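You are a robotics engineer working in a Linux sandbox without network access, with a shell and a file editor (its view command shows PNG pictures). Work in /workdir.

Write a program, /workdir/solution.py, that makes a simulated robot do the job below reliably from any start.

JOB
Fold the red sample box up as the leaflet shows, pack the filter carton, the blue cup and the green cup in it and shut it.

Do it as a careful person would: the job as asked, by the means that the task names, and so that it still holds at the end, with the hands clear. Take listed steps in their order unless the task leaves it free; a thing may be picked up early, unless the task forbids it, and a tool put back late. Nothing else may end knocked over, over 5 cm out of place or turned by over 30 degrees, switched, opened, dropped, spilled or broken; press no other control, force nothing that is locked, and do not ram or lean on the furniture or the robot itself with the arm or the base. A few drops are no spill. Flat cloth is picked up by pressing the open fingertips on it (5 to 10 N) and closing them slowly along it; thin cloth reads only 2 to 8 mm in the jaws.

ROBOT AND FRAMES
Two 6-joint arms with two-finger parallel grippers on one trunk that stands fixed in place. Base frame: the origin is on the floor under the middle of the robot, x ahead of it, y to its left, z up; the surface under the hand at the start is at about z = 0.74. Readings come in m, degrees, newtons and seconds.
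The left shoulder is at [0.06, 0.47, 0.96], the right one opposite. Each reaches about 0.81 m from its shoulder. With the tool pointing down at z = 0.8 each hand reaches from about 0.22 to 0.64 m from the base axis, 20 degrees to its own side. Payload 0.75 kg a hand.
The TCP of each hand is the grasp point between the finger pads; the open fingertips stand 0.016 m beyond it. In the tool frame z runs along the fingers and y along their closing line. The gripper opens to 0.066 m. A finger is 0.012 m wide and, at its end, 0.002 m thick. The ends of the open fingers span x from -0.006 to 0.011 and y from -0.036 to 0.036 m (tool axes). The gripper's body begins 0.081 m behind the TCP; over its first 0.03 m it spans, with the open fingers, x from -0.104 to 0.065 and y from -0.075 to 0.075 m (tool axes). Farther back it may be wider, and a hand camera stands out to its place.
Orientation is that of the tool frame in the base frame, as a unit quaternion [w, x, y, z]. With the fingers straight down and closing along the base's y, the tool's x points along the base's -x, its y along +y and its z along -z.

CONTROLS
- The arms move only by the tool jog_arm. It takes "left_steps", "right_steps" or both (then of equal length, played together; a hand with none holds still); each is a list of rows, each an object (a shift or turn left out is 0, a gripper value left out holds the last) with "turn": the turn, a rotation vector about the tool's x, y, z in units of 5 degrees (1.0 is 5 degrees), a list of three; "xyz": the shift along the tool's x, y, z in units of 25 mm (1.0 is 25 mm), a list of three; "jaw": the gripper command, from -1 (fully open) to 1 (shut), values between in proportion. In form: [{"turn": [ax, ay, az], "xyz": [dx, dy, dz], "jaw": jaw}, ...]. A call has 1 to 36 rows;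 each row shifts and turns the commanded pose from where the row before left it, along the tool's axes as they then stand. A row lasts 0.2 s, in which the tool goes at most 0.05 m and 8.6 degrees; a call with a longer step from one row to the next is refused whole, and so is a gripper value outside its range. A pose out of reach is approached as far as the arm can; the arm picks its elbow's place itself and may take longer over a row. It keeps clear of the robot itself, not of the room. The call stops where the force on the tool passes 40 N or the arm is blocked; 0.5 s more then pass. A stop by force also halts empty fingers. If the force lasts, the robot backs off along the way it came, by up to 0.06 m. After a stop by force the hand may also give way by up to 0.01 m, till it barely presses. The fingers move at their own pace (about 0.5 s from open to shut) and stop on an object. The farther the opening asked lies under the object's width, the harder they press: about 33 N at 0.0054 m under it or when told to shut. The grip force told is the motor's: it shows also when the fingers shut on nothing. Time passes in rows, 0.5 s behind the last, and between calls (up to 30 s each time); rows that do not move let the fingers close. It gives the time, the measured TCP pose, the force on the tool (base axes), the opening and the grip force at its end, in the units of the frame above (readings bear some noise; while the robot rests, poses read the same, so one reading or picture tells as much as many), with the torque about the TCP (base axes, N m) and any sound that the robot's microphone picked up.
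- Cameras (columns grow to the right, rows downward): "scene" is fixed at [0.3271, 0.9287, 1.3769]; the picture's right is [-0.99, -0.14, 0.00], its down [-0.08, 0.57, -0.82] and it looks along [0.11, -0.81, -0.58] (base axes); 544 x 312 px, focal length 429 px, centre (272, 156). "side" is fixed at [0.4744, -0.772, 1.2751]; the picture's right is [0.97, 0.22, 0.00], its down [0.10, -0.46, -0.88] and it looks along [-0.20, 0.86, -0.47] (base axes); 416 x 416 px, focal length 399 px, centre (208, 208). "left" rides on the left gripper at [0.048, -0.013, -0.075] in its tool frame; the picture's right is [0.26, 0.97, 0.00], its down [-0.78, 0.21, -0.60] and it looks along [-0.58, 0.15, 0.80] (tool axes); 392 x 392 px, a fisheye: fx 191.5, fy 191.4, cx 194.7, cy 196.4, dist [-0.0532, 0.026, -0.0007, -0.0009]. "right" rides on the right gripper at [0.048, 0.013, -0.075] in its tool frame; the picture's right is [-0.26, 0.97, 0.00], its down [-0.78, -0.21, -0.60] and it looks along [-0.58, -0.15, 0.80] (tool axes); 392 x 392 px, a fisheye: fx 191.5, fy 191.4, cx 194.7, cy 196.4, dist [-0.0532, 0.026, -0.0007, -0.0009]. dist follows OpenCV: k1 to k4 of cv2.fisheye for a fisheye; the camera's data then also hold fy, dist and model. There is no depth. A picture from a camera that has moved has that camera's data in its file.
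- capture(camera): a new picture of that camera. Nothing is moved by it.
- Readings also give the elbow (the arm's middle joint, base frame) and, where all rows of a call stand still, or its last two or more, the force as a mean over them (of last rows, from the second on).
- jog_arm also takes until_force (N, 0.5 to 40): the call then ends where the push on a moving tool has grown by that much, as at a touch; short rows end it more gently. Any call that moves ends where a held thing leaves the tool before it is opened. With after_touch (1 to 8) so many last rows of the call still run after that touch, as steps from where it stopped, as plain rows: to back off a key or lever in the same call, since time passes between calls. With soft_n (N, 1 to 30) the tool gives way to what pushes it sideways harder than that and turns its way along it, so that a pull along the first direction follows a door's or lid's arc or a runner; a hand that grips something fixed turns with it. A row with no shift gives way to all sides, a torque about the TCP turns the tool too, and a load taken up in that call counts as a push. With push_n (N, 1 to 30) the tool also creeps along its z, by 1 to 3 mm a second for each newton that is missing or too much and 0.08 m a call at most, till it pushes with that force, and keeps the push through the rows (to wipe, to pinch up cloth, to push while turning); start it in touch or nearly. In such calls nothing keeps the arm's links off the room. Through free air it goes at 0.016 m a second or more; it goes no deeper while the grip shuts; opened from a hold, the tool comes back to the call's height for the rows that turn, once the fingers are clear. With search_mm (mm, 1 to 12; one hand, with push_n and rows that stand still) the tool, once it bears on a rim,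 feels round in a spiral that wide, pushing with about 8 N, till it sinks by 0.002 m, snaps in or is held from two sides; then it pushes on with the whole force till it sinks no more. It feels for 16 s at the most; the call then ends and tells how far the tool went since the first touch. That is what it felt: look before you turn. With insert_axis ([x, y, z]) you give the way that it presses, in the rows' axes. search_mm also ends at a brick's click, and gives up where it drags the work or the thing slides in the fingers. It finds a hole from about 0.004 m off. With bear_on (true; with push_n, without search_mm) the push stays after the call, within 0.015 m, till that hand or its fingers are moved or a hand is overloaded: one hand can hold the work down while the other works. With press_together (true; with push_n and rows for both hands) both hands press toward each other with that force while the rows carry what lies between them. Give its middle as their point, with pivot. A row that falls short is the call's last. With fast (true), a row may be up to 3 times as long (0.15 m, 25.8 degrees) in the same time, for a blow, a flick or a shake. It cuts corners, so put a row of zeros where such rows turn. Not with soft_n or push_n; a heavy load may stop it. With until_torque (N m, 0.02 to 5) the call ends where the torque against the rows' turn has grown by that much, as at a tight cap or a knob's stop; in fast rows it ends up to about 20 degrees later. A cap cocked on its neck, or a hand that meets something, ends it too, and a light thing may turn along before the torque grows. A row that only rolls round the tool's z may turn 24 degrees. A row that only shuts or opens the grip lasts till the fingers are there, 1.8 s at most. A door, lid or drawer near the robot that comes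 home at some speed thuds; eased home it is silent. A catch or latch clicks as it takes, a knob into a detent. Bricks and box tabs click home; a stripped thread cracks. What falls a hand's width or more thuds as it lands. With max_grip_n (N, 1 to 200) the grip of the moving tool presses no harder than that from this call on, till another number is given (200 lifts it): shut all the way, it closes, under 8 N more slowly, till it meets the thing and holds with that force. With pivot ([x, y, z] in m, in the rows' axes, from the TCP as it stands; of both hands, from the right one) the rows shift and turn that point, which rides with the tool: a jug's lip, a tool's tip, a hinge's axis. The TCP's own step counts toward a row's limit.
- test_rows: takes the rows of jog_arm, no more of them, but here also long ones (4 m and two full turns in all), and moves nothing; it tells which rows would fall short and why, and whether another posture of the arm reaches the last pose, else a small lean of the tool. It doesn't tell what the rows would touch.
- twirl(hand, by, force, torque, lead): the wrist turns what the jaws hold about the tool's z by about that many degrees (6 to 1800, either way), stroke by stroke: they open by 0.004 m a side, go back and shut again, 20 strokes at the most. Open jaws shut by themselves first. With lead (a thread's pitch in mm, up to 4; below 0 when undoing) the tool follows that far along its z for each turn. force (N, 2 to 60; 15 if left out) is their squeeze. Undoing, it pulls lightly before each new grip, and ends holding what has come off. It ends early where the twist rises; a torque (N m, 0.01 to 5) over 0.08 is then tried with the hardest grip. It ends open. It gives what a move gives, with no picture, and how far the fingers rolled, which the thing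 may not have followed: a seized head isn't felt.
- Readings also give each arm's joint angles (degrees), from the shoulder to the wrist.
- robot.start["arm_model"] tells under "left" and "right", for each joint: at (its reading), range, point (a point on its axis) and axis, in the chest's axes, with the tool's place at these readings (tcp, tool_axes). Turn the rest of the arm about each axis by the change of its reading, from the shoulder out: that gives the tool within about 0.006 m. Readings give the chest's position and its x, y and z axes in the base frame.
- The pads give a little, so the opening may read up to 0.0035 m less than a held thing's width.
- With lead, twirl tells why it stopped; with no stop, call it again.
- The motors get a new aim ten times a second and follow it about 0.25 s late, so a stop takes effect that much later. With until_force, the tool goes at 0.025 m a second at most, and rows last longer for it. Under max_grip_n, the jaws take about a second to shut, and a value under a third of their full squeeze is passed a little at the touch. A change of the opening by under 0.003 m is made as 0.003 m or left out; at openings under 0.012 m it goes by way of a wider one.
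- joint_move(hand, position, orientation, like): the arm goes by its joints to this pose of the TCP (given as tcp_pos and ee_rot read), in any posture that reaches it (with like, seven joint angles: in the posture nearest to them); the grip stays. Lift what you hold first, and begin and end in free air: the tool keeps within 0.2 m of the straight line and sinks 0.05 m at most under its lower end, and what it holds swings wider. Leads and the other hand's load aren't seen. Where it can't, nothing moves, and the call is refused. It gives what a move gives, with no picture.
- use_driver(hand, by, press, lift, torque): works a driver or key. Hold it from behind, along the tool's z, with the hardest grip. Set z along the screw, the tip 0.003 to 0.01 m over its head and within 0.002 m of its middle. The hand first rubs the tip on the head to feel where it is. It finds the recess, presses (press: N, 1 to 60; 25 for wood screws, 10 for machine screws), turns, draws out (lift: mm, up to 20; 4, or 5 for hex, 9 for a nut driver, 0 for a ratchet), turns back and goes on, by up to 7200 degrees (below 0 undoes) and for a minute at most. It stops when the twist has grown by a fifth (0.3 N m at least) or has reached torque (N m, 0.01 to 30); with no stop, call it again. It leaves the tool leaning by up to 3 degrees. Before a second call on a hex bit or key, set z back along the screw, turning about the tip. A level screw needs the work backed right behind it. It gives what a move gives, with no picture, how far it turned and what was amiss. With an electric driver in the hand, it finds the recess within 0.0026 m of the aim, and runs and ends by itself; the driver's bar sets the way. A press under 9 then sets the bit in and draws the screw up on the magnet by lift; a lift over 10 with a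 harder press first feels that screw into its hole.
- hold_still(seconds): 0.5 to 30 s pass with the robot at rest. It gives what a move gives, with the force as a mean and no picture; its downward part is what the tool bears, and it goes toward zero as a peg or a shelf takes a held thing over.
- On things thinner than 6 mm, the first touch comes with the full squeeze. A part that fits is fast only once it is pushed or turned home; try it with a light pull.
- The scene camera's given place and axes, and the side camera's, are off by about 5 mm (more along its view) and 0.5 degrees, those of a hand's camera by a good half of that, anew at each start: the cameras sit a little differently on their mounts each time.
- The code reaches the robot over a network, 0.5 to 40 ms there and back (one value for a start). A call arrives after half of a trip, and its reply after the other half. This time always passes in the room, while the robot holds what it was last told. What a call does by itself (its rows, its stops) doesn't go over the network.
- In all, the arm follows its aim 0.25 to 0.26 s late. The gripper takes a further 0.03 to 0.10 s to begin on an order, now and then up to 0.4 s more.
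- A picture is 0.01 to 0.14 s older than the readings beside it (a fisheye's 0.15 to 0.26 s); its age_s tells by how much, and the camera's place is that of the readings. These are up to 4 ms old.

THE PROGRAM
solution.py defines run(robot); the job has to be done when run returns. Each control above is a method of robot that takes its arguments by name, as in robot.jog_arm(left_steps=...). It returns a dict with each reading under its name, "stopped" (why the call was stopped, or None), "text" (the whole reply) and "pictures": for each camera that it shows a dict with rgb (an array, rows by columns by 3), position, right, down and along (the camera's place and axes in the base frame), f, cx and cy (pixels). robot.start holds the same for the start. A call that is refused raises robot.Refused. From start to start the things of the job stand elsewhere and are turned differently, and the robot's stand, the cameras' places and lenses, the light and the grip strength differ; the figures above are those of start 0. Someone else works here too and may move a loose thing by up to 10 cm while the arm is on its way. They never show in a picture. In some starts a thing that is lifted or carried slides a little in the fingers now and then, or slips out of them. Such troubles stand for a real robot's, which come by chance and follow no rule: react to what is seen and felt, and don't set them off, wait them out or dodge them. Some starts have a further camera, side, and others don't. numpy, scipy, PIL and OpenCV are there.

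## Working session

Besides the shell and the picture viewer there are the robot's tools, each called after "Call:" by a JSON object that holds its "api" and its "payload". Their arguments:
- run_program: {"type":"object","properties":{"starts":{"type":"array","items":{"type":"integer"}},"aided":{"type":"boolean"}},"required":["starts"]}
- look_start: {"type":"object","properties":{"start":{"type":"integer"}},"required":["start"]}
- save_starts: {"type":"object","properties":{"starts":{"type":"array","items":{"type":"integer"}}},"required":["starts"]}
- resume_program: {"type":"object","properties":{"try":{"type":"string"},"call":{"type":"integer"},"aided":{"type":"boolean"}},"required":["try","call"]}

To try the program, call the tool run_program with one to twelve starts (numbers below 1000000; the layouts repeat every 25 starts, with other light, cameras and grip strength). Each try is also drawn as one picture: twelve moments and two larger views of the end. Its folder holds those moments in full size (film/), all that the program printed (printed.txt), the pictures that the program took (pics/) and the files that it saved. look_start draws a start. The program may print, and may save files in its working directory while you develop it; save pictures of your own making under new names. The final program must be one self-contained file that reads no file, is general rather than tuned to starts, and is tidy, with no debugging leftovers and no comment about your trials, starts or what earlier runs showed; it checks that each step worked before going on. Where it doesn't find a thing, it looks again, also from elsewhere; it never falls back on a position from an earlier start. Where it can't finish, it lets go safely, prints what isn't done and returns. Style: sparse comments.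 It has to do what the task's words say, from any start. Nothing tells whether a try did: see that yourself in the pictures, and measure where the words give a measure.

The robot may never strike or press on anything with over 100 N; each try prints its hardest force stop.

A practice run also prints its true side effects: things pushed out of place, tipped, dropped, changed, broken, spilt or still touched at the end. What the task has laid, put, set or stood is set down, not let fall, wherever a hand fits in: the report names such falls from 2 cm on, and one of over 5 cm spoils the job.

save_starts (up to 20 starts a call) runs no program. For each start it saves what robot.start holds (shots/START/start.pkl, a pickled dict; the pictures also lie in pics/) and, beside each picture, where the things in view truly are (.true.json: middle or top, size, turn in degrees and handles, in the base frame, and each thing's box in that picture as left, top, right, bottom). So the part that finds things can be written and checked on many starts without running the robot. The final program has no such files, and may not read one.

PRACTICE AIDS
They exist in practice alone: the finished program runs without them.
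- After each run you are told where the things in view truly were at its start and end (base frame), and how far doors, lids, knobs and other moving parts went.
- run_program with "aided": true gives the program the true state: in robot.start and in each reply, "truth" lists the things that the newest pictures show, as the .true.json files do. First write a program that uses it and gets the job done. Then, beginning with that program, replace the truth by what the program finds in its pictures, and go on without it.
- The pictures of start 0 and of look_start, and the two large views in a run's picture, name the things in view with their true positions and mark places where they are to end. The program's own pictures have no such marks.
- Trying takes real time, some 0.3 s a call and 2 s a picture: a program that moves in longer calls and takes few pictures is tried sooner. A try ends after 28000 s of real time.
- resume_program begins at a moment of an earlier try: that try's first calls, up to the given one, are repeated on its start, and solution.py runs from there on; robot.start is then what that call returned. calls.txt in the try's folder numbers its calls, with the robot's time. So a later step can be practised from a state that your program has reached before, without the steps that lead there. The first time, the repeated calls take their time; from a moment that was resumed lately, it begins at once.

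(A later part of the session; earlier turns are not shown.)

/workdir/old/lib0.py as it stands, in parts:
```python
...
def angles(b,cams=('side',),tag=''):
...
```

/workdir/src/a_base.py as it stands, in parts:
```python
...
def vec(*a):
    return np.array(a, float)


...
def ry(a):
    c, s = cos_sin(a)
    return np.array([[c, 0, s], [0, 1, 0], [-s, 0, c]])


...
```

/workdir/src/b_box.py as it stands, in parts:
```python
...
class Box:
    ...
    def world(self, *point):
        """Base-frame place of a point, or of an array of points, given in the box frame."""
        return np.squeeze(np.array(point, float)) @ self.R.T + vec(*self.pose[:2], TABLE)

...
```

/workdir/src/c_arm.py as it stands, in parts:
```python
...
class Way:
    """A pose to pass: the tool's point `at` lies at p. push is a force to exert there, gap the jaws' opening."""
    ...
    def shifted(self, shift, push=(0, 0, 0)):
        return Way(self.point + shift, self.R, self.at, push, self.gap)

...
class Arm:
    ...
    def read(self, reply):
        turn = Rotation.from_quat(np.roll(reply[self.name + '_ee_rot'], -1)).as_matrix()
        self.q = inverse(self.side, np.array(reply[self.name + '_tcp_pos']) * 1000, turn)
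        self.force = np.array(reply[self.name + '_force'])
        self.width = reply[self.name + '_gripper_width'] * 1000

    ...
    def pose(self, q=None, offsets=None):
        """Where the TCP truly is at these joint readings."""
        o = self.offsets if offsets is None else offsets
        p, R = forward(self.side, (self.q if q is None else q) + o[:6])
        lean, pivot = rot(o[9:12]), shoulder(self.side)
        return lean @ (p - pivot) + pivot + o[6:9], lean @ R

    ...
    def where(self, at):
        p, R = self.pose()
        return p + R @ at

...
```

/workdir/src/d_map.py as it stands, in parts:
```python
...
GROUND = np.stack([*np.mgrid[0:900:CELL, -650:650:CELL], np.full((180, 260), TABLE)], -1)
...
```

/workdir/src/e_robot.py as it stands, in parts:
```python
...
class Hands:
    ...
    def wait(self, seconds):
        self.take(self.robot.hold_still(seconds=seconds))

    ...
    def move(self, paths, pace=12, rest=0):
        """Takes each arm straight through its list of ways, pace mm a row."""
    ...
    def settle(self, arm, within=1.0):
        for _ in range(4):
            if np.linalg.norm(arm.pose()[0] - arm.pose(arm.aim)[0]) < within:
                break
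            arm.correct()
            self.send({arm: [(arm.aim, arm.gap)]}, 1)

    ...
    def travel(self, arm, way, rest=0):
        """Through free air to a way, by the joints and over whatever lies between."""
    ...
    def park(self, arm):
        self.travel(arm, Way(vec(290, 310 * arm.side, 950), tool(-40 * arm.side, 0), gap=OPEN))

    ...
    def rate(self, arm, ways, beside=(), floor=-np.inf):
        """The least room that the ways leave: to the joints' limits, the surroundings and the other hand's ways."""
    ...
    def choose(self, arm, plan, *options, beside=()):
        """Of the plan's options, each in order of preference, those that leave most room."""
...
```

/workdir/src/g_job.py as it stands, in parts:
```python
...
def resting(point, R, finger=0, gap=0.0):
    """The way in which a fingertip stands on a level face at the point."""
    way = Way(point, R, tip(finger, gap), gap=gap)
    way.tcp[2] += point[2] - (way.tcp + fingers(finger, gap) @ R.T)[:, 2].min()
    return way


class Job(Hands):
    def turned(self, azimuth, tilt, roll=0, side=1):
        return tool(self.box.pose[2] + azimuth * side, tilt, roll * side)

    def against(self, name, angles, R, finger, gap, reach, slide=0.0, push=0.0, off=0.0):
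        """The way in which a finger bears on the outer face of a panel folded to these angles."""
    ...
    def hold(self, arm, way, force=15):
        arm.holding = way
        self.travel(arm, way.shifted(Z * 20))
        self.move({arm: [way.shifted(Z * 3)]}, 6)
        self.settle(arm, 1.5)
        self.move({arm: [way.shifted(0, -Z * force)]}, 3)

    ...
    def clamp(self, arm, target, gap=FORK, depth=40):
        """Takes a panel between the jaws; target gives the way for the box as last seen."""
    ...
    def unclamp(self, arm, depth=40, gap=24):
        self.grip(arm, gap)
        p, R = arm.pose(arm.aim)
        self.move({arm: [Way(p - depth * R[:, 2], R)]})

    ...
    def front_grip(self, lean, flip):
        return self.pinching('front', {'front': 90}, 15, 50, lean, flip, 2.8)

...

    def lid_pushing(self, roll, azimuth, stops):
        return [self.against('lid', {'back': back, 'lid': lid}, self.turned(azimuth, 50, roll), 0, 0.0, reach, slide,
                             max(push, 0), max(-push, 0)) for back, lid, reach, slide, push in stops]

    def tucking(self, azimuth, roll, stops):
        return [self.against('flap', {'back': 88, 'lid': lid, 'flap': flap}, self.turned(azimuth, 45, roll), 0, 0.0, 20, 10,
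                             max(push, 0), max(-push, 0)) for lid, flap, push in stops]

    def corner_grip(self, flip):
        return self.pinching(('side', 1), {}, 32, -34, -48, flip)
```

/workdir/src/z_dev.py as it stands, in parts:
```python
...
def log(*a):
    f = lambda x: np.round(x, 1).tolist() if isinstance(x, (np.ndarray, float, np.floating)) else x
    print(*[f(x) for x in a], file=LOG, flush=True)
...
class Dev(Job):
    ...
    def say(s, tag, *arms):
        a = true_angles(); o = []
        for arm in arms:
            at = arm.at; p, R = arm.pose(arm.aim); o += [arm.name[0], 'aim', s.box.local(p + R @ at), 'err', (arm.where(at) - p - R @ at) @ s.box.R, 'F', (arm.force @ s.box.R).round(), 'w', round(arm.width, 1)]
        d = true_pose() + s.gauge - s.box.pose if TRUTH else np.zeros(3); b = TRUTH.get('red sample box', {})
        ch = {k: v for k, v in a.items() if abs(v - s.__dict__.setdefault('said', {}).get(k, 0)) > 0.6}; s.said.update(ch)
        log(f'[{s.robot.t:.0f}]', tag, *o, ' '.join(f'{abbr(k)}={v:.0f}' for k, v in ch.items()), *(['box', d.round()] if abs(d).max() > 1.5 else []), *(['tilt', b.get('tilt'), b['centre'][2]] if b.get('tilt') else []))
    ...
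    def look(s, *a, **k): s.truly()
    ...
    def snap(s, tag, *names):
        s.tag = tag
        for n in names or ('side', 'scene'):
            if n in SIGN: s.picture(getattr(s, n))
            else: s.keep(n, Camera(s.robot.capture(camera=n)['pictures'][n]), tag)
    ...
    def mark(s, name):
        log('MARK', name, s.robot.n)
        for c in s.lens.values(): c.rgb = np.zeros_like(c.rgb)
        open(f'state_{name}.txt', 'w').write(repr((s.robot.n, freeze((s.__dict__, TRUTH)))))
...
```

View /workdir/v/leaf.png

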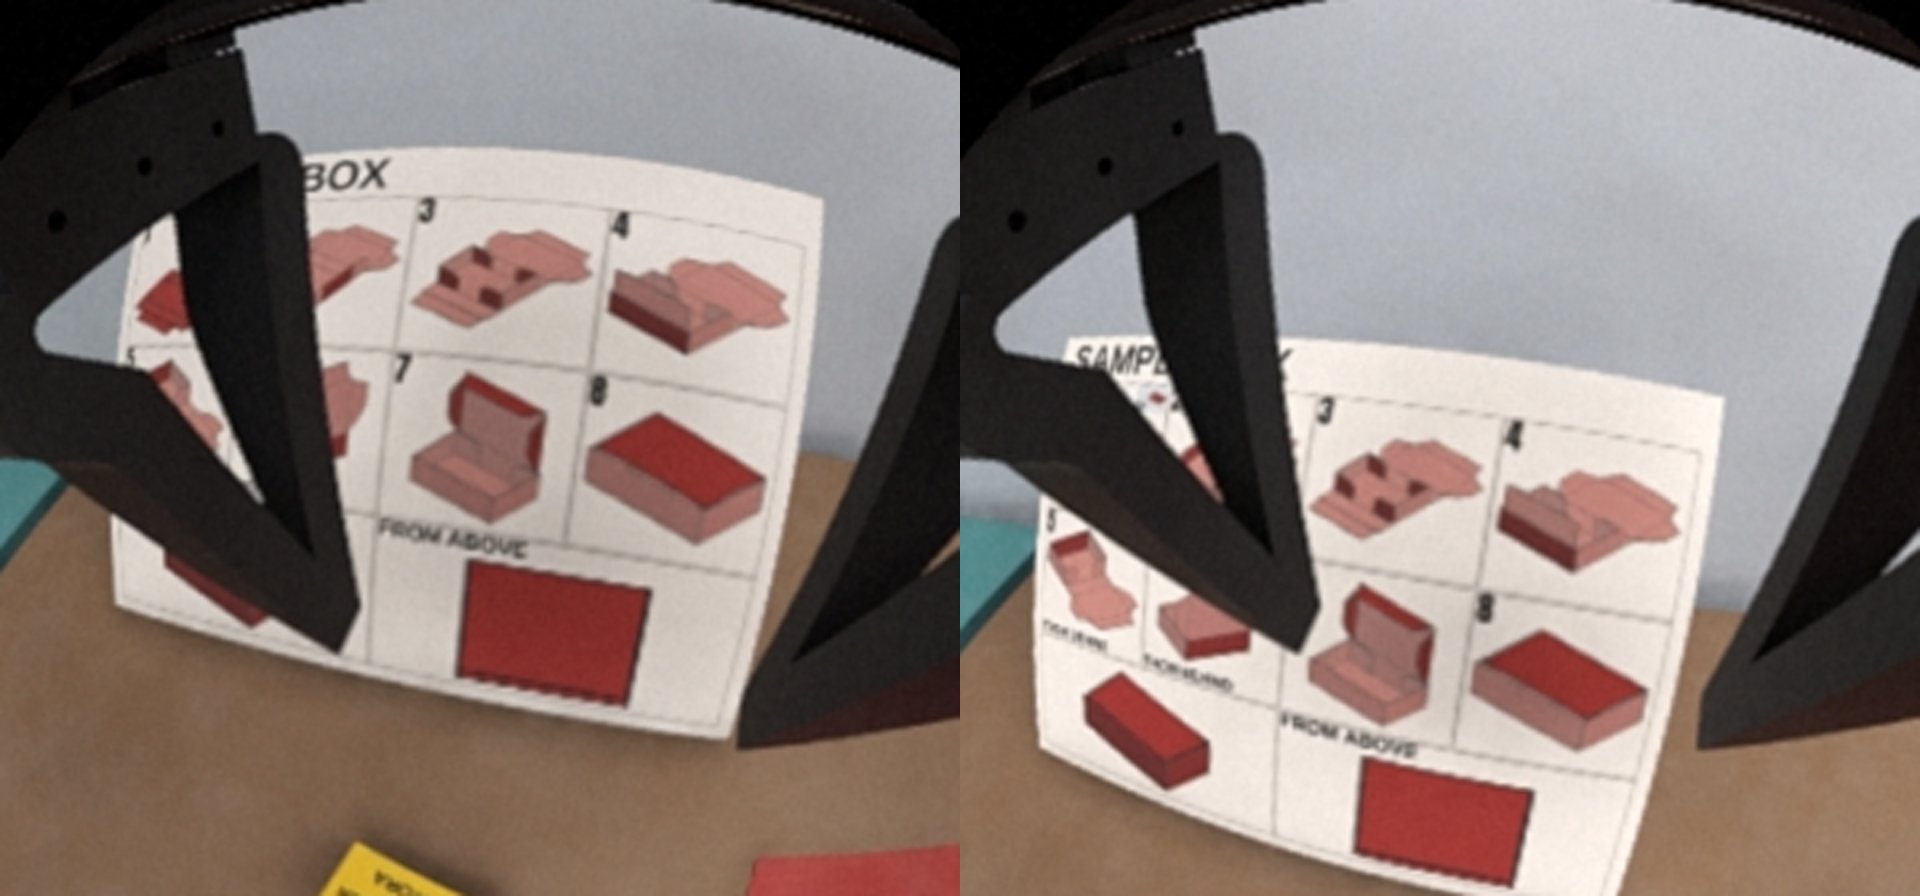

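View /workdir/v/a.png

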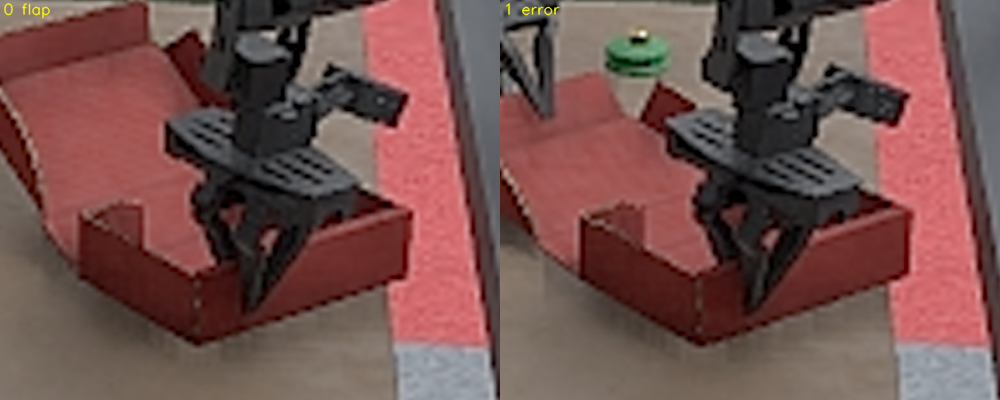

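```bash
cd /workdir && cat > x7.py <<'EOF'
class Test(Dev):
    def slide(s, arm, grip, pose):
        start, ways = s.box.pose.copy(), []
        for t in np.linspace(0, 1, 6)[1:]:
            s.box.pose = start + (vec(*pose) - start) * t; ways.append(grip())
        s.move({arm: ways}, 8); s.settle(arm); s.say('slid', arm); s.look()
    def test(s, stage):
        L, R = s.arms; box = s.box; s.look()
        grip = lambda: s.front_grip(0, 1)
        if stage == 'flap':
            s.stand = np.full(GROUND.shape[:2], 500.)
            s.park(R); s.slide(L, grip, (385, -80, -22)); s.unclamp(L, 55); s.look()
            s.clamp(L, lambda: s.corner_grip(-1)); s.say('got', L); s.look(); s.move({L: [s.corner_grip(-1).shifted(0, -14*Z)]}, 3); s.say('pressed', L)
            s.snap('corner', 'side'); s.mark('corner'); stage = 'corner'
        if stage == 'corner':
            b = box.angles['back']
            stops = [(b, 0, 60, -72, -10), (b, 0, 60, -72, 0), (50, 3, 60, -70, 2), (70, 5, 60, -62, 3), (85, 6, 60, -55, 3), (90, 14, 60, -50, 5), (90, 26, 60, -50, 5), (90, 38, 60, -50, 5), (90, 48, 60, -50, 5), (90, 55, 60, -50, 5)]
            s.o = o = s.choose(R, lambda r, a: s.lid_pushing(r, a, stops), (0, 90, -90, 180), (100, 90, 115), beside=[s.corner_grip(-1)]); log(o, s.room)
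            ways = s.lid_pushing(*o, stops); w = ways[0].shifted(box.R @ vec(0, -35, 20))
            s.travel(R, w)
            for w in ways: s.move({R: [w]}, 6); s.say('push', R)
            s.snap('pushed', 'side', 'left', 'right')
            s.move({R: [w.shifted(0, vec(0, 0, -6) + box.R @ vec(-1, 0, 0))]}); s.wait(5); s.mark('pushed')
            s.unclamp(L, 45); s.say('let go', R); s.look(); s.snap('ajar', 'side', 'left'); s.mark('ajar'); stage = 'ajar'
EOF
./mk x7.py 046 flap
```

```text
runs/046_start2 MARK flap 359
```

Call:
{"api": "resume_program", "payload": {"try": "046_start2", "call": 359, "aided": true}}

```text
start 2: the program ran to its end; ended at 710 s after 18 calls; force stops 1, the hardest at 40 N; side effects: sample box left side is still touched; sample box roll is still touched; picture: runs/048_start2/film.png
truly, at the start (base frame, m): red sample box middle [0.388, -0.023, 0.741], turned -85.0 degrees; filter carton middle [0.5, 0.246, 0.755], turned 0.0 degrees; red sample box inside top [0.39, -0.023, 0.743], turned -85.0 degrees; blue cup middle [0.348, -0.228, 0.756], turned -110.0 degrees; green cup middle [0.498, -0.216, 0.754], turned 70.0 degrees; red sample box right side middle [0.399, -0.139, 0.741], turned to 0.0 degrees (shut 90.0, open 0.0); red sample box left side middle [0.378, 0.093, 0.741], turned to 0.0 degrees (shut 90.0, open 0.0); red sample box right back ear middle [0.486, -0.131, 0.741], turned to 0.0 degrees (shut 90.0, open 0.0); red sample box left front ear middle [0.289, 0.085, 0.741], turned to -0.0 degrees (shut 90.0, open 0.0); red sample box right front ear middle [0.309, -0.146, 0.741], turned to -0.0 degrees (shut 90.0, open 0.0); red sample box front wall middle [0.3, -0.031, 0.741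], turned to -0.0 degrees (shut 90.0, open 0.0); red sample box left back ear middle [0.466, 0.1, 0.741], turned to 0.0 degrees (shut 90.0, open 0.0); red sample box wall top middle [0.272, -0.033, 0.741], turned to -0.0 degrees (shut 90.0, open 0.0); red sample box right lid wing middle [0.572, -0.112, 0.741], turned to 0.0 degrees (shut 90.0, open 0.0); red sample box inner wall middle [0.245, -0.035, 0.741], turned to -0.0 degrees (shut 90.0, open 0.0); red sample box back wall middle [0.477, -0.015, 0.741], turned to -0.0 degrees (shut 90.0, open 0.0)
truly, at the end (base frame, m): red sample box middle [0.405, -0.108, 0.742], turned -117.0 degrees; filter carton middle [0.5, 0.246, 0.755], turned 0.0 degrees; red sample box inside top [0.407, -0.109, 0.743], turned -117.0 degrees; blue cup middle [0.328, -0.451, 0.756], turned -134.0 degrees; green cup middle [0.417, -0.451, 0.754], turned 42.0 degrees; red sample box left front ear middle [0.379, -0.025, 0.765], turned to 89.6 degrees (shut 90.0, open 0.0); red sample box left side middle [0.447, -0.027, 0.766], turned to 91.3 degrees (shut 90.0, open 0.0); red sample box wall top middle [0.351, -0.08, 0.79], turned to 91.5 degrees (shut 90.0, open 0.0); red sample box inner wall middle [0.354, -0.082, 0.766], turned to 87.7 degrees (shut 90.0, open 0.0); red sample box front wall middle [0.348, -0.079, 0.766], turned to 89.4 degrees (shut 90.0, open 0.0); red sample box left back ear middle [0.489, -0.08, 0.765], turned to 87.3 degrees (shut 90.0, open 0.0); red sample box back wall middle [0.481, -0.147, 0.755], turned to 33.6 degrees (shut 90.0, open 0.0); red sample box right side middle [0.363, -0.19, 0.766], turned to 89.3 degrees (shut 90.0, open 0.0); red sample box right back ear middle [0.432, -0.194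, 0.766], turned to 85.9 degrees (shut 90.0, open 0.0); red sample box left lid wing middle [0.577, -0.096, 0.817], turned to 84.9 degrees (shut 90.0, open 0.0); red sample box lid middle [0.543, -0.179, 0.801], turned to -0.8 degrees (shut 90.0, open 0.0)
truly, parts that move: red sample box right side turns from 90 (shut) to 0 (open) degrees: 0 at the start, 0 to 89.3 on the way, 89.3 at the end; red sample box left side turns from 90 (shut) to 0 (open) degrees: 0 at the start, 0 to 91.3 on the way, 91.3 at the end; red sample box right back ear turns from 90 (shut) to 0 (open) degrees: 0 at the start, 0 to 86.2 on the way, 85.9 at the end; red sample box left front ear turns from 90 (shut) to 0 (open) degrees: -0 at the start, -0 to 90.7 on the way, 89.6 at the end; red sample box right front ear turns from 90 (shut) to 0 (open) degrees: -0 at the start, -0 to -0 on the way, -0 at the end; red sample box front wall turns from 90 (shut) to 0 (open) degrees: -0 at the start, -0 to 90.6 on the way, 89.4 at the end; red sample box left back ear turns from 90 (shut) to 0 (open) degrees: 0 at the start, 0 to 87.3 on the way, 87.3 at the end; red sample box wall top turns from 90 (shut) to 0 (open) degrees: -0 at the start, -0 to 91.5 on the way, 91.5 at the end
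```

```bash
cd /workdir && ./L; python3 show.py side,left,right -c 3 -s 440
```

```text
[692] slid l aim [-61.3, 45.5, 32.7] err [-0.8, -0.0, -1.8] F [17.0, -13.0, -6.0] w 8.3 
[708] got l aim [-43.0, 92.2, 47.7] err [5.7, -7.3, 18.1] F [3.0, -4.0, 18.0] w 1.8 inner=88 top=91 sL=91 beL=87 lid=-1 back=34 box [11.0, -16.0, -4.0]
STOP stopped in row 9 (left hand): the force on the tool passed its limit at 40 N (the readings are from after the stop); the commanded pose is now the mea
File "solution.py", line 1077, in test File "solution.py", line 619, in move File "solution.py", line 604, in send
END 377 710.4 real 14
```

View /workdir/v/a.png

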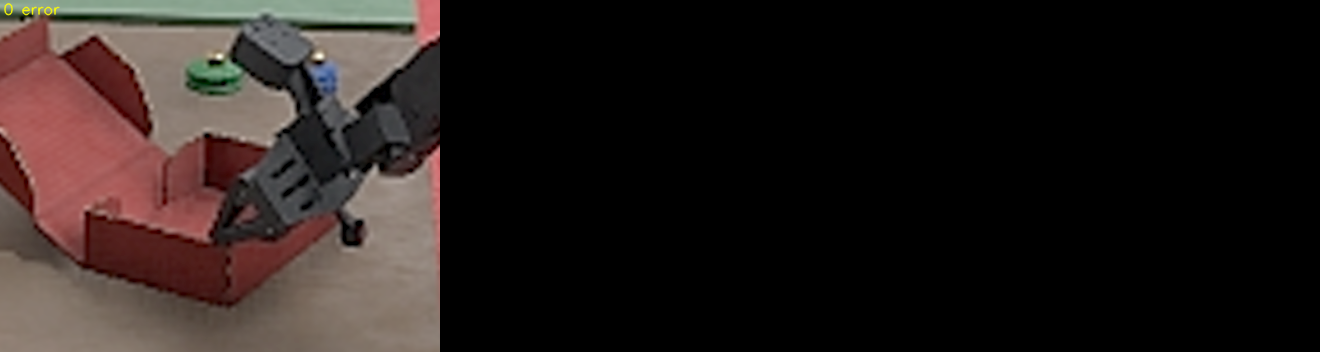

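```bash
cd /workdir
python3 - <<'EOF'
import re
s=open('/workdir/src/g_job.py').read()
i=s.index("    def lid_pushing")
s=s[:i]+'''    def lid_pushing(self, roll, azimuth, stops):
        ways = []
        for back, lid, reach, slide, push, drag in stops:
            way = self.against('lid', {'back': back, 'lid': lid}, self.turned(azimuth, 50, roll), 0, 0.0, reach, slide,
                               max(push, 0), max(-push, 0))
            ways.append(way.shifted(0, way.push - drag * self.box.R @ ry(-back - lid)[:, 0]))
        return ways

    def tucking(self, stops):
        return [self.against('flap', {'back': 89, 'lid': lid, 'flap': flap}, self.turned(0, 45), 0, 50.0, reach, 25,
                             max(push, 0), max(-push, 0)) for lid, flap, reach, push in stops]

    def front_press(self):
        return resting(self.box.world(-61, 25, 52), self.turned(0, 45), 0, 50.0)
'''
open('/workdir/src/g_job.py','w').write(s)
EOF
cat > x7.py <<'EOF'
class Test(Dev):
    def slide(s, arm, grip, pose):
        start, ways = s.box.pose.copy(), []
        for t in np.linspace(0, 1, 6)[1:]:
            s.box.pose = start + (vec(*pose) - start) * t; ways.append(grip())
        s.move({arm: ways}, 8); s.settle(arm); s.say('slid', arm); s.look()
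    def test(s, stage):
        L, R = s.arms; box = s.box; s.look()
        grip = lambda: s.front_grip(0, 1)
        if stage == 'flap':
            s.stand = np.full(GROUND.shape[:2], 500.)
            s.park(R); s.slide(L, grip, (385, -80, -22)); s.unclamp(L, 55); s.look(); s.mark('placed'); stage = 'placed'
        if stage == 'placed':
            H = s.front_press(); log(s.rate(L, [H])); s.hold(L, H, 18); s.say('pressed', L); s.look()
            b = box.angles['back']
            stops = [(b, 0, 50, -70, -10, 0), (b, 0, 50, -70, 0, 0), (50, 3, 50, -60, 2, 1), (70, 5, 45, -45, 3, 2), (85, 6, 40, -30, 3, 2), (90, 14, 40, -30, 6, 4), (90, 26, 40, -30, 7, 4), (90, 38, 40, -30, 7, 4), (90, 48, 40, -30, 6, 3), (90, 58, 40, -30, 6, 3)]
            s.o = o = s.choose(R, lambda r, a: s.lid_pushing(r, a, stops), (0, 90, -90, 180), (100, 90, 115), beside=[H]); log(o, s.room)
            ways = s.lid_pushing(*o, stops); w = ways[0].shifted(box.R @ vec(0, -35, 20))
            s.travel(R, w)
            for w in ways: s.move({R: [w]}, 6); s.say('push', R)
            s.snap('pushed', 'side', 'left', 'right'); s.mark('pushed'); stage = 'pushed'
        if stage == 'pushed':
            f, e = box.angles['flap'], box.angles['lid']
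            s.move({L: [Way(L.where(L.at), L.holding.R, L.at), L.holding.shifted(box.R @ vec(-18, 0, 8))]}); s.say('let go', R); s.look(); e = box.angles['lid']
            stops = [(e, f, 30, -10), (e, f, 30, 0), (e, f + 15, 30, 3), (e + 1, 95, 28, 5), (e + 2, 110, 24, 6), (68, 110, 20, 6), (75, 106, 18, 6), (75, 98, 18, -8)]
            ways = s.tucking(stops)
            for w, st in zip(ways, stops):
                s.move({L: [w], R: s.lid_pushing(*s.o, [(90, st[0], 40, -30, 6, -2)])}, 4); s.say('tuck', L)
            s.snap('tucked', 'side', 'left'); s.mark('tucked')
            s.move({L: [ways[-1].shifted(50 * Z)]}); s.say('up'); s.look()
            Rr = s.turned(0, 35)
            for lid, p in ((box.angles['lid'], -10), (80, 4), (85, 6), (90, 10), (90, 18)):
                s.move({L: [s.against('lid', {'back': 90, 'lid': lid}, Rr, 0, 50.0, 105, 25, max(p, 0), max(-p, 0))]}, 4); s.say('press', L)
            s.move({R: [Way(R.where(R.at), R.pose(R.aim)[1], R.at).shifted(box.R @ vec(30, 0, 30))]}); s.wait(8); s.say('right off')
            s.move({L: [Way(L.where(L.at), Rr, L.at).shifted(50 * Z)]}, 4); s.say('left off'); s.wait(15); s.say('later'); s.snap('shut', 'side', 'left')
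EOF
./mk x7.py 046 flap
```

```text
runs/046_start2 MARK flap 359
```

Call:
{"api": "resume_program", "payload": {"try": "046_start2", "call": 359, "aided": true}}

```text
start 2: the program ran to its end; ended at 788 s after 48 calls; force stops 0; side effects: none; picture: runs/049_start2/film.png
truly, at the start (base frame, m): red sample box middle [0.388, -0.023, 0.741], turned -85.0 degrees; filter carton middle [0.5, 0.246, 0.755], turned 0.0 degrees; red sample box inside top [0.39, -0.023, 0.743], turned -85.0 degrees; blue cup middle [0.348, -0.228, 0.756], turned -110.0 degrees; green cup middle [0.498, -0.216, 0.754], turned 70.0 degrees; red sample box right side middle [0.399, -0.139, 0.741], turned to 0.0 degrees (shut 90.0, open 0.0); red sample box left side middle [0.378, 0.093, 0.741], turned to 0.0 degrees (shut 90.0, open 0.0); red sample box right back ear middle [0.486, -0.131, 0.741], turned to 0.0 degrees (shut 90.0, open 0.0); red sample box left front ear middle [0.289, 0.085, 0.741], turned to -0.0 degrees (shut 90.0, open 0.0); red sample box right front ear middle [0.309, -0.146, 0.741], turned to -0.0 degrees (shut 90.0, open 0.0); red sample box front wall middle [0.3, -0.031, 0.741], turned to -0.0 degrees (shut 90.0, open 0.0); red sample box left back ear middle [0.466, 0.1, 0.741], turned to 0.0 degrees (shut 90.0, open 0.0); red sample box wall top middle [0.272, -0.033, 0.741], turned to -0.0 degrees (shut 90.0, open 0.0); red sample box right lid wing middle [0.572, -0.112, 0.741], turned to 0.0 degrees (shut 90.0, open 0.0); red sample box inner wall middle [0.245, -0.035, 0.741], turned to -0.0 degrees (shut 90.0, open 0.0); red sample box back wall middle [0.477, -0.015, 0.741], turned to -0.0 degrees (shut 90.0,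 open 0.0)
truly, at the end (base frame, m): red sample box middle [0.286, 0.049, 0.741], turned -156.0 degrees; filter carton middle [0.5, 0.246, 0.755], turned 0.0 degrees; red sample box inside top [0.286, 0.047, 0.743], turned -156.0 degrees; green cup middle [0.417, -0.451, 0.754], turned 42.0 degrees; red sample box lid middle [0.334, -0.061, 0.832], turned to 21.1 degrees (shut 90.0, open 0.0); red sample box lid flap middle [0.337, -0.069, 0.901], turned to 66.6 degrees (shut 90.0, open 0.0); red sample box right lid wing middle [0.247, -0.083, 0.841], turned to 85.6 degrees (shut 90.0, open 0.0); red sample box wall top middle [0.261, 0.104, 0.791], turned to 80.1 degrees (shut 90.0, open 0.0); red sample box inner wall middle [0.263, 0.101, 0.768], turned to 98.9 degrees (shut 90.0, open 0.0); red sample box front wall middle [0.26, 0.107, 0.766], turned to 89.5 degrees (shut 90.0, open 0.0); red sample box back wall middle [0.318, -0.026, 0.759], turned to 46.6 degrees (shut 90.0, open 0.0); red sample box left side middle [0.37, 0.086, 0.766], turned to 88.7 degrees (shut 90.0, open 0.0); red sample box right back ear middle [0.252, -0.035, 0.767], turned to 86.1 degrees (shut 90.0, open 0.0); red sample box right front ear middle [0.204, 0.079, 0.767], turned to 89.6 degrees (shut 90.0, open 0.0); red sample box left lid wing middle [0.409, -0.012, 0.841], turned to 84.9 degrees (shut 90.0, open 0.0); red sample box left back ear middle [0.37, 0.017, 0.767], turned to 86.0 degrees (shut 90.0, open 0.0)
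truly, parts that move: red sample box right side turns from 90 (shut) to 0 (open) degrees: 0 at the start, 0 to 88.8 on the way, 88.7 at the end; red sample box left side turns from 90 (shut) to 0 (open) degrees: 0 at the start, 0 to 88.8 on the way, 88.7 at the end; red sample box right back ear turns from 90 (shut) to 0 (open) degrees: 0 at the start, 0 to 90.1 on the way, 86.1 at the end; red sample box left front ear turns from 90 (shut) to 0 (open) degrees: -0 at the start, -0 to 90.7 on the way, 89.6 at the end; red sample box right front ear turns from 90 (shut) to 0 (open) degrees: -0 at the start, -0 to 89.6 on the way, 89.6 at the end; red sample box front wall turns from 90 (shut) to 0 (open) degrees: -0 at the start, -0 to 90.5 on the way, 89.5 at the end; red sample box left back ear turns from 90 (shut) to 0 (open) degrees: 0 at the start, 0 to 89.2 on the way, 86 at the end; red sample box wall top turns from 90 (shut) to 0 (open) degrees: -0 at the start, -0 to 80.3 on the way, 80.1 at the end
```

```bash
cd /workdir && ./L; python3 show.py side,left,right -c 4 -s 400
```

```text
[692] slid l aim [-61.3, 45.5, 32.7] err [0.2, -0.9, 2.1] F [-8.0, 6.0, 2.0] w 8.3 
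MARK placed 367
30
[704] pressed l aim [-61.0, 25.0, 55.9] err [2.0, 0.0, 0.2] F [-1.0, -0.0, 20.0] w 50.0 inner=99 front=90 back=32
[0, 115] 25.3
[713] push r aim [170.5, -70.0, 18.2] err [0.7, 0.8, -0.3] F [-9.0, -6.0, 6.0] w 0.0 
[714] push r aim [165.2, -70.0, 26.7] err [1.6, -0.6, -2.3] F [12.0, 8.0, -10.0] w 0.0 
[716] push r aim [154.7, -60.0, 57.1] err [-0.3, -1.1, -4.6] F [11.0, 7.0, -9.0] w 0.0 front=90 back=49
[718] push r aim [117.9, -45.0, 84.2] err [-5.8, 2.9, -3.0] F [12.0, 9.0, -8.0] w 0.0 beL=88 lid=4 back=72 beR=88 tilt 1 0.7
[720] push r aim [79.4, -30.0, 90.5] err [-4.2, 1.8, -3.4] F [11.0, 9.0, -7.0] w 0.0 beL=89 lid=6 back=86 beR=89 tilt 1 0.7
[721] push r aim [57.8, -30.0, 90.2] err [-0.6, 1.2, -3.4] F [11.0, 10.0, -1.0] w 0.0 feL=91 front=90 lid=13 back=90 beR=90 tilt 2 0.7
[722] push r aim [49.7, -30.0, 88.0] err [4.1, 0.2, -1.7] F [14.0, 9.0, 0.0] w 0.0 lid=18 tilt 2 0.7
[723] push r aim [42.8, -30.0, 84.7] err [8.1, -0.5, -0.3] F [12.0, 9.0, -0.0] w 0.0 lid=24 tilt 2 0.7
[724] push r aim [37.5, -30.0, 80.9] err [11.0, -1.1, 0.4] F [7.0, 5.0, 5.0] w 0.0 feL=90 front=90 lid=32 tilt 1 0.7
[725] push r aim [32.9, -30.0, 76.1] err [10.3, -1.7, -0.3] F [8.0, 4.0, 6.0] w 0.0 lid=47
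MARK pushed 384
[727] let go r aim [32.9, -30.0, 76.1] err [-2.6, -0.6, -6.1] F [2.0, 2.0, 4.0] w 0.0 beL=86 lid=22 back=50 beR=86 box [-75.0, 52.0, -15.0]
[733] tuck l aim [-6.1, 25.0, 177.8] err [-0.2, -0.4, 0.3] F [10.0, -7.0, -4.0] w 50.4 beL=87 lid=23 back=63 beR=87 box [-21.0, 45.0, -20.0]
[734] tuck l aim [-6.6, 25.0, 167.8] err [-0.3, 0.0, 0.9] F [2.0, -2.0, 4.0] w 50.4 back=60 box [-21.0, 51.0, -21.0]
[736] tuck l aim [-7.1, 25.0, 158.8] err [-1.5, 1.9, -2.9] F [1.0, -2.0, 5.0] w 50.4  box [-21.0, 51.0, -21.0]
[737] tuck l aim [-5.2, 25.0, 150.4] err [-0.3, 4.5, -4.5] F [1.0, -2.0, 4.0] w 50.4 back=58 box [-21.0, 55.0, -22.0]
[738] tuck l aim [0.5, 25.0, 144.3] err [1.7, 6.6, -4.2] F [-10.0, 5.0, 3.0] w 50.4 back=58 box [-22.0, 56.0, -23.0]
[743] tuck l aim [-49.3, 25.0, 76.9] err [8.3, 6.4, 4.2] F [2.0, -0.0, 4.0] w 50.4 beL=86 back=52 beR=86 box [-24.0, 72.0, -30.0]
[744] tuck l aim [-53.3, 25.0, 65.0] err [9.0, 6.1, 4.9] F [2.0, -1.0, 4.0] w 50.4 lid=22 back=51 box [-24.0, 74.0, -31.0]
[745] tuck l aim [-63.2, 25.0, 66.9] err [2.4, 0.6, 3.3] F [9.0, -6.0, -8.0] w 50.4  box [-24.0, 74.0, -31.0]
MARK tucked 395
[747] up  box [-24.0, 74.0, -31.0]
[751] press l aim [45.7, 25.0, 156.5] err [0.8, -1.4, 0.3] F [-11.0, -4.0, 0.0] w 50.4 
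[757] press l aim [-38.5, 25.0, 74.0] err [1.2, -0.3, -2.4] F [0.0, 1.0, 3.0] w 50.4 
[758] press l aim [-40.2, 25.0, 64.7] err [-0.9, 0.8, -4.5] F [0.0, 2.0, 2.0] w 50.4 
[760] press l aim [-41.0, 25.0, 55.2] err [-3.0, 0.1, -7.8] F [1.0, -1.0, 3.0] w 50.4 
[760] press l aim [-41.0, 25.0, 55.2] err [-4.3, 0.7, -9.8] F [0.0, -0.0, 7.0] w 50.4 back=50 tilt 1 0.7
[770] right off lid=22 back=48 tilt 1 0.7
[773] left off back=47 box [1.0, 4.0, 2.0]
[788] later  box [1.0, 4.0, 2.0]
END 407 788.3 real 46
```

View /workdir/v/a.png

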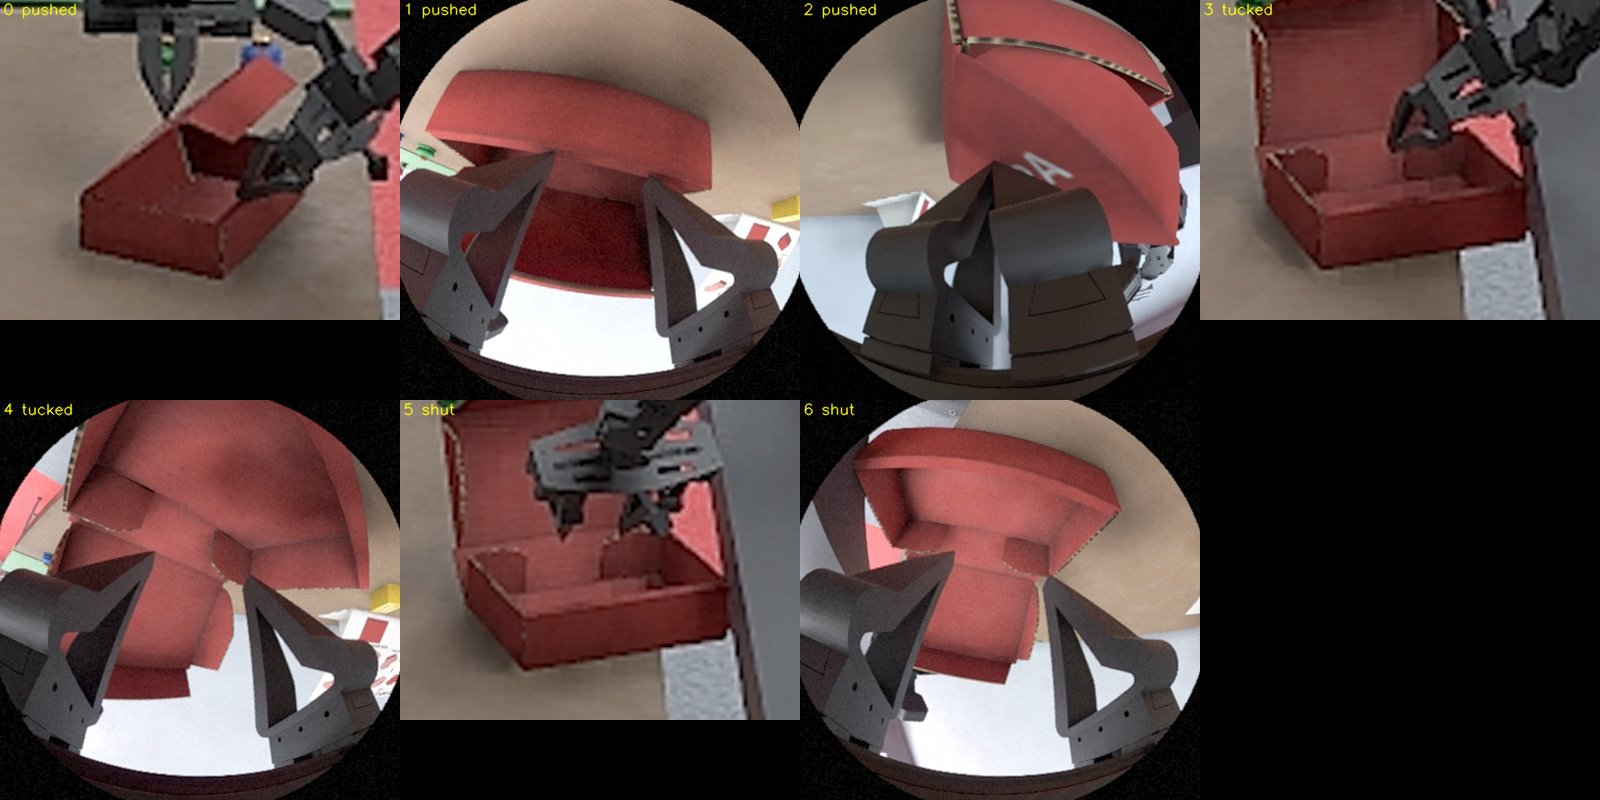

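```bash
cd /workdir && python3 - <<'EOF'
s=open('x7.py').read()
s=s.replace("stops = [(b, 0, 50, -70, -10, 0), (b, 0, 50, -70, 0, 0), (50, 3, 50, -60, 2, 1), (70, 5, 45, -45, 3, 2), (85, 6, 40, -30, 3, 2), (90, 14, 40, -30, 6, 4), (90, 26, 40, -30, 7, 4), (90, 38, 40, -30, 7, 4), (90, 48, 40, -30, 6, 3), (90, 58, 40, -30, 6, 3)]",
"stops = [(b, 0, 60, -70, -10, 0), (b, 0, 60, -70, 0, 0), (50, 3, 70, -60, 2, 0), (70, 5, 80, -45, 2, 0), (85, 6, 90, -30, 2, 0), (90, 14, 92, -20, 3, 1), (90, 26, 92, -15, 4, 1), (90, 38, 92, -15, 4, 1), (90, 48, 92, -15, 4, 1), (90, 56, 92, -15, 4, 1.5), (90, 63, 92, -15, 4, 1.5)]")
s=s.replace("[(90, st[0], 40, -30, 6, -2)]","[(90, st[0], 92, -15, 4, 0)]")
s=s.replace("e = box.angles['lid']\n            stops","e = box.angles['lid']\n            if e < 50: return\n            stops")
open('x7.py','w').write(s)
EOF
./mk x7.py 049 placed
```

```text
runs/049_start2 MARK placed 367
```

Call:
{"api": "resume_program", "payload": {"try": "049_start2", "call": 367, "aided": true}}

```text
start 2: the program ran to its end; ended at 731 s after 20 calls; force stops 0; side effects: sample box flap is still touched; sample box right dust is still touched; picture: runs/050_start2/film.png
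truly, at the start (base frame, m): red sample box middle [0.388, -0.023, 0.741], turned -85.0 degrees; filter carton middle [0.5, 0.246, 0.755], turned 0.0 degrees; red sample box inside top [0.39, -0.023, 0.743], turned -85.0 degrees; blue cup middle [0.348, -0.228, 0.756], turned -110.0 degrees; green cup middle [0.498, -0.216, 0.754], turned 70.0 degrees; red sample box right side middle [0.399, -0.139, 0.741], turned to 0.0 degrees (shut 90.0, open 0.0); red sample box left side middle [0.378, 0.093, 0.741], turned to 0.0 degrees (shut 90.0, open 0.0); red sample box right back ear middle [0.486, -0.131, 0.741], turned to 0.0 degrees (shut 90.0, open 0.0); red sample box left front ear middle [0.289, 0.085, 0.741], turned to -0.0 degrees (shut 90.0, open 0.0); red sample box right front ear middle [0.309, -0.146, 0.741], turned to -0.0 degrees (shut 90.0, open 0.0); red sample box front wall middle [0.3, -0.031, 0.741], turned to -0.0 degrees (shut 90.0, open 0.0); red sample box left back ear middle [0.466, 0.1, 0.741], turned to 0.0 degrees (shut 90.0, open 0.0); red sample box wall top middle [0.272, -0.033, 0.741], turned to -0.0 degrees (shut 90.0, open 0.0); red sample box right lid wing middle [0.572, -0.112, 0.741], turned to 0.0 degrees (shut 90.0, open 0.0); red sample box inner wall middle [0.245, -0.035, 0.741], turned to -0.0 degrees (shut 90.0, open 0.0); red sample box back wall middle [0.477, -0.015, 0.741], turned to -0.0 degrees (shut 90.0, open 0.0)
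truly, at the end (base frame, m): red sample box middle [0.312, 0.018, 0.756], turned -164.0 degrees; filter carton middle [0.5, 0.246, 0.755], turned 0.0 degrees; red sample box inside top [0.313, 0.016, 0.758], turned -164.0 degrees; blue cup middle [0.328, -0.451, 0.756], turned -134.0 degrees; green cup middle [0.417, -0.451, 0.754], turned 42.0 degrees; red sample box lid middle [0.358, -0.085, 0.853], turned to 2.0 degrees (shut 90.0, open 0.0); red sample box back wall middle [0.336, -0.054, 0.779], turned to 62.6 degrees (shut 90.0, open 0.0); red sample box right back ear middle [0.271, -0.057, 0.792], turned to 91.1 degrees (shut 90.0, open 0.0); red sample box lid flap middle [0.376, -0.107, 0.926], turned to 20.7 degrees (shut 90.0, open 0.0); red sample box right side middle [0.228, -0.006, 0.795], turned to 88.8 degrees (shut 90.0, open 0.0); red sample box left lid wing middle [0.439, -0.045, 0.85], turned to 84.9 degrees (shut 90.0, open 0.0); red sample box right lid wing middle [0.271, -0.094, 0.877], turned to 85.6 degrees (shut 90.0, open 0.0); red sample box left back ear middle [0.394, -0.021, 0.772], turned to 90.8 degrees (shut 90.0, open 0.0); red sample box wall top middle [0.302, 0.079, 0.805], turned to 80.5 degrees (shut 90.0, open 0.0); red sample box inner wall middle [0.3, 0.074, 0.781], turned to 98.6 degrees (shut 90.0, open 0.0); red sample box front wall middle [0.297, 0.081, 0.78], turned to 89.5 degrees (shut 90.0, open 0.0)
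truly, parts that move: red sample box right side turns from 90 (shut) to 0 (open) degrees: 0 at the start, 0 to 88.8 on the way, 88.8 at the end; red sample box left side turns from 90 (shut) to 0 (open) degrees: 0 at the start, 0 to 88.8 on the way, 88.7 at the end; red sample box right back ear turns from 90 (shut) to 0 (open) degrees: 0 at the start, 0 to 114.4 on the way, 91.1 at the end; red sample box left front ear turns from 90 (shut) to 0 (open) degrees: -0 at the start, -0 to 90.7 on the way, 89.6 at the end; red sample box right front ear turns from 90 (shut) to 0 (open) degrees: -0 at the start, -0 to -0 on the way, -0 at the end; red sample box front wall turns from 90 (shut) to 0 (open) degrees: -0 at the start, -0 to 90.5 on the way, 89.5 at the end; red sample box left back ear turns from 90 (shut) to 0 (open) degrees: 0 at the start, 0 to 114.4 on the way, 90.8 at the end; red sample box wall top turns from 90 (shut) to 0 (open) degrees: -0 at the start, -0 to 80.5 on the way, 80.5 at the end
```

```bash
cd /workdir && ./L; python3 show.py side,left -c 4 -s 360
```

```text
30
[705] pressed l aim [-61.0, 25.0, 55.9] err [0.7, 2.5, -0.8] F [-2.0, 2.0, 20.0] w 50.4 feL=91 inner=99 front=90 back=32
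[0, 100] 28.4
[713] push r aim [181.7, -70.0, 19.4] err [1.1, 0.9, -0.3] F [-7.0, -7.0, 6.0] w 0.0 
[714] push r aim [176.3, -70.0, 27.8] err [0.6, 1.5, -1.9] F [11.0, 7.0, -9.0] w 0.0 back=33
[716] push r aim [173.6, -60.0, 67.8] err [-1.5, 1.8, -1.8] F [-0.0, -1.0, -9.0] w 0.0 feL=90 back=49 box [4.0, 1.0, 2.0] tilt 1 0.7
[719] push r aim [130.3, -45.0, 117.1] err [-0.2, 1.1, -1.2] F [11.0, 8.0, -8.0] w 0.0 beL=88 back=69 beR=88 lid=4 box [13.0, 4.0, 8.0] tilt 7 0.7
[722] push r aim [81.9, -30.0, 140.6] err [0.3, 1.6, -0.5] F [10.0, 8.0, -5.0] w 0.0 front=90 back=84 beR=89 lid=6 box [21.0, 7.0, 12.0] tilt 14 0.8
[723] push r aim [52.4, -20.0, 142.4] err [0.4, 0.5, -1.6] F [10.0, 9.0, -4.0] w 0.0 back=90 beR=90 lid=12 box [20.0, 7.0, 12.0] tilt 17 0.8
[725] push r aim [29.8, -15.0, 136.2] err [-3.6, 2.1, 1.1] F [8.0, 9.0, -3.0] w 0.0 beL=89 back=86 beR=89 lid=-0 flap=65 box [19.0, 5.0, 3.0] tilt 49 0.8
[726] push r aim [11.4, -15.0, 126.2] err [7.9, 2.1, 9.4] F [9.0, 7.0, 4.0] w 0.0 beL=90 back=90 beR=90 lid=-4 flap=61 box [18.0, 5.0, 2.0] tilt 51 0.8
[727] push r aim [-0.7, -15.0, 116.2] err [19.2, 5.3, 19.2] F [9.0, 4.0, 18.0] w 0.0 beL=95 beR=95 flap=60 box [17.0, 5.0, 2.0] tilt 51 0.8
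[728] push r aim [-9.1, -15.0, 106.7] err [27.3, 7.3, 28.4] F [10.0, 2.0, 25.0] w 0.0 beL=108 back=91 beR=108 box [17.0, 5.0, 2.0] tilt 51 0.8
[729] push r aim [-15.3, -15.0, 97.5] err [34.3, 8.3, 37.0] F [8.0, -6.0, 34.0] w 0.0 beL=114 beR=114 flap=50 box [17.0, 5.0, 2.0] tilt 50 0.8
MARK pushed 386
[731] let go r aim [-15.3, -15.0, 97.5] err [-0.9, 0.2, -4.4] F [0.0, 1.0, 2.0] w 0.0 beL=91 back=63 beR=91 lid=2 flap=21 box [-72.0, 99.0, -52.0] tilt 9 0.8
END 387 731.3 real 17
```

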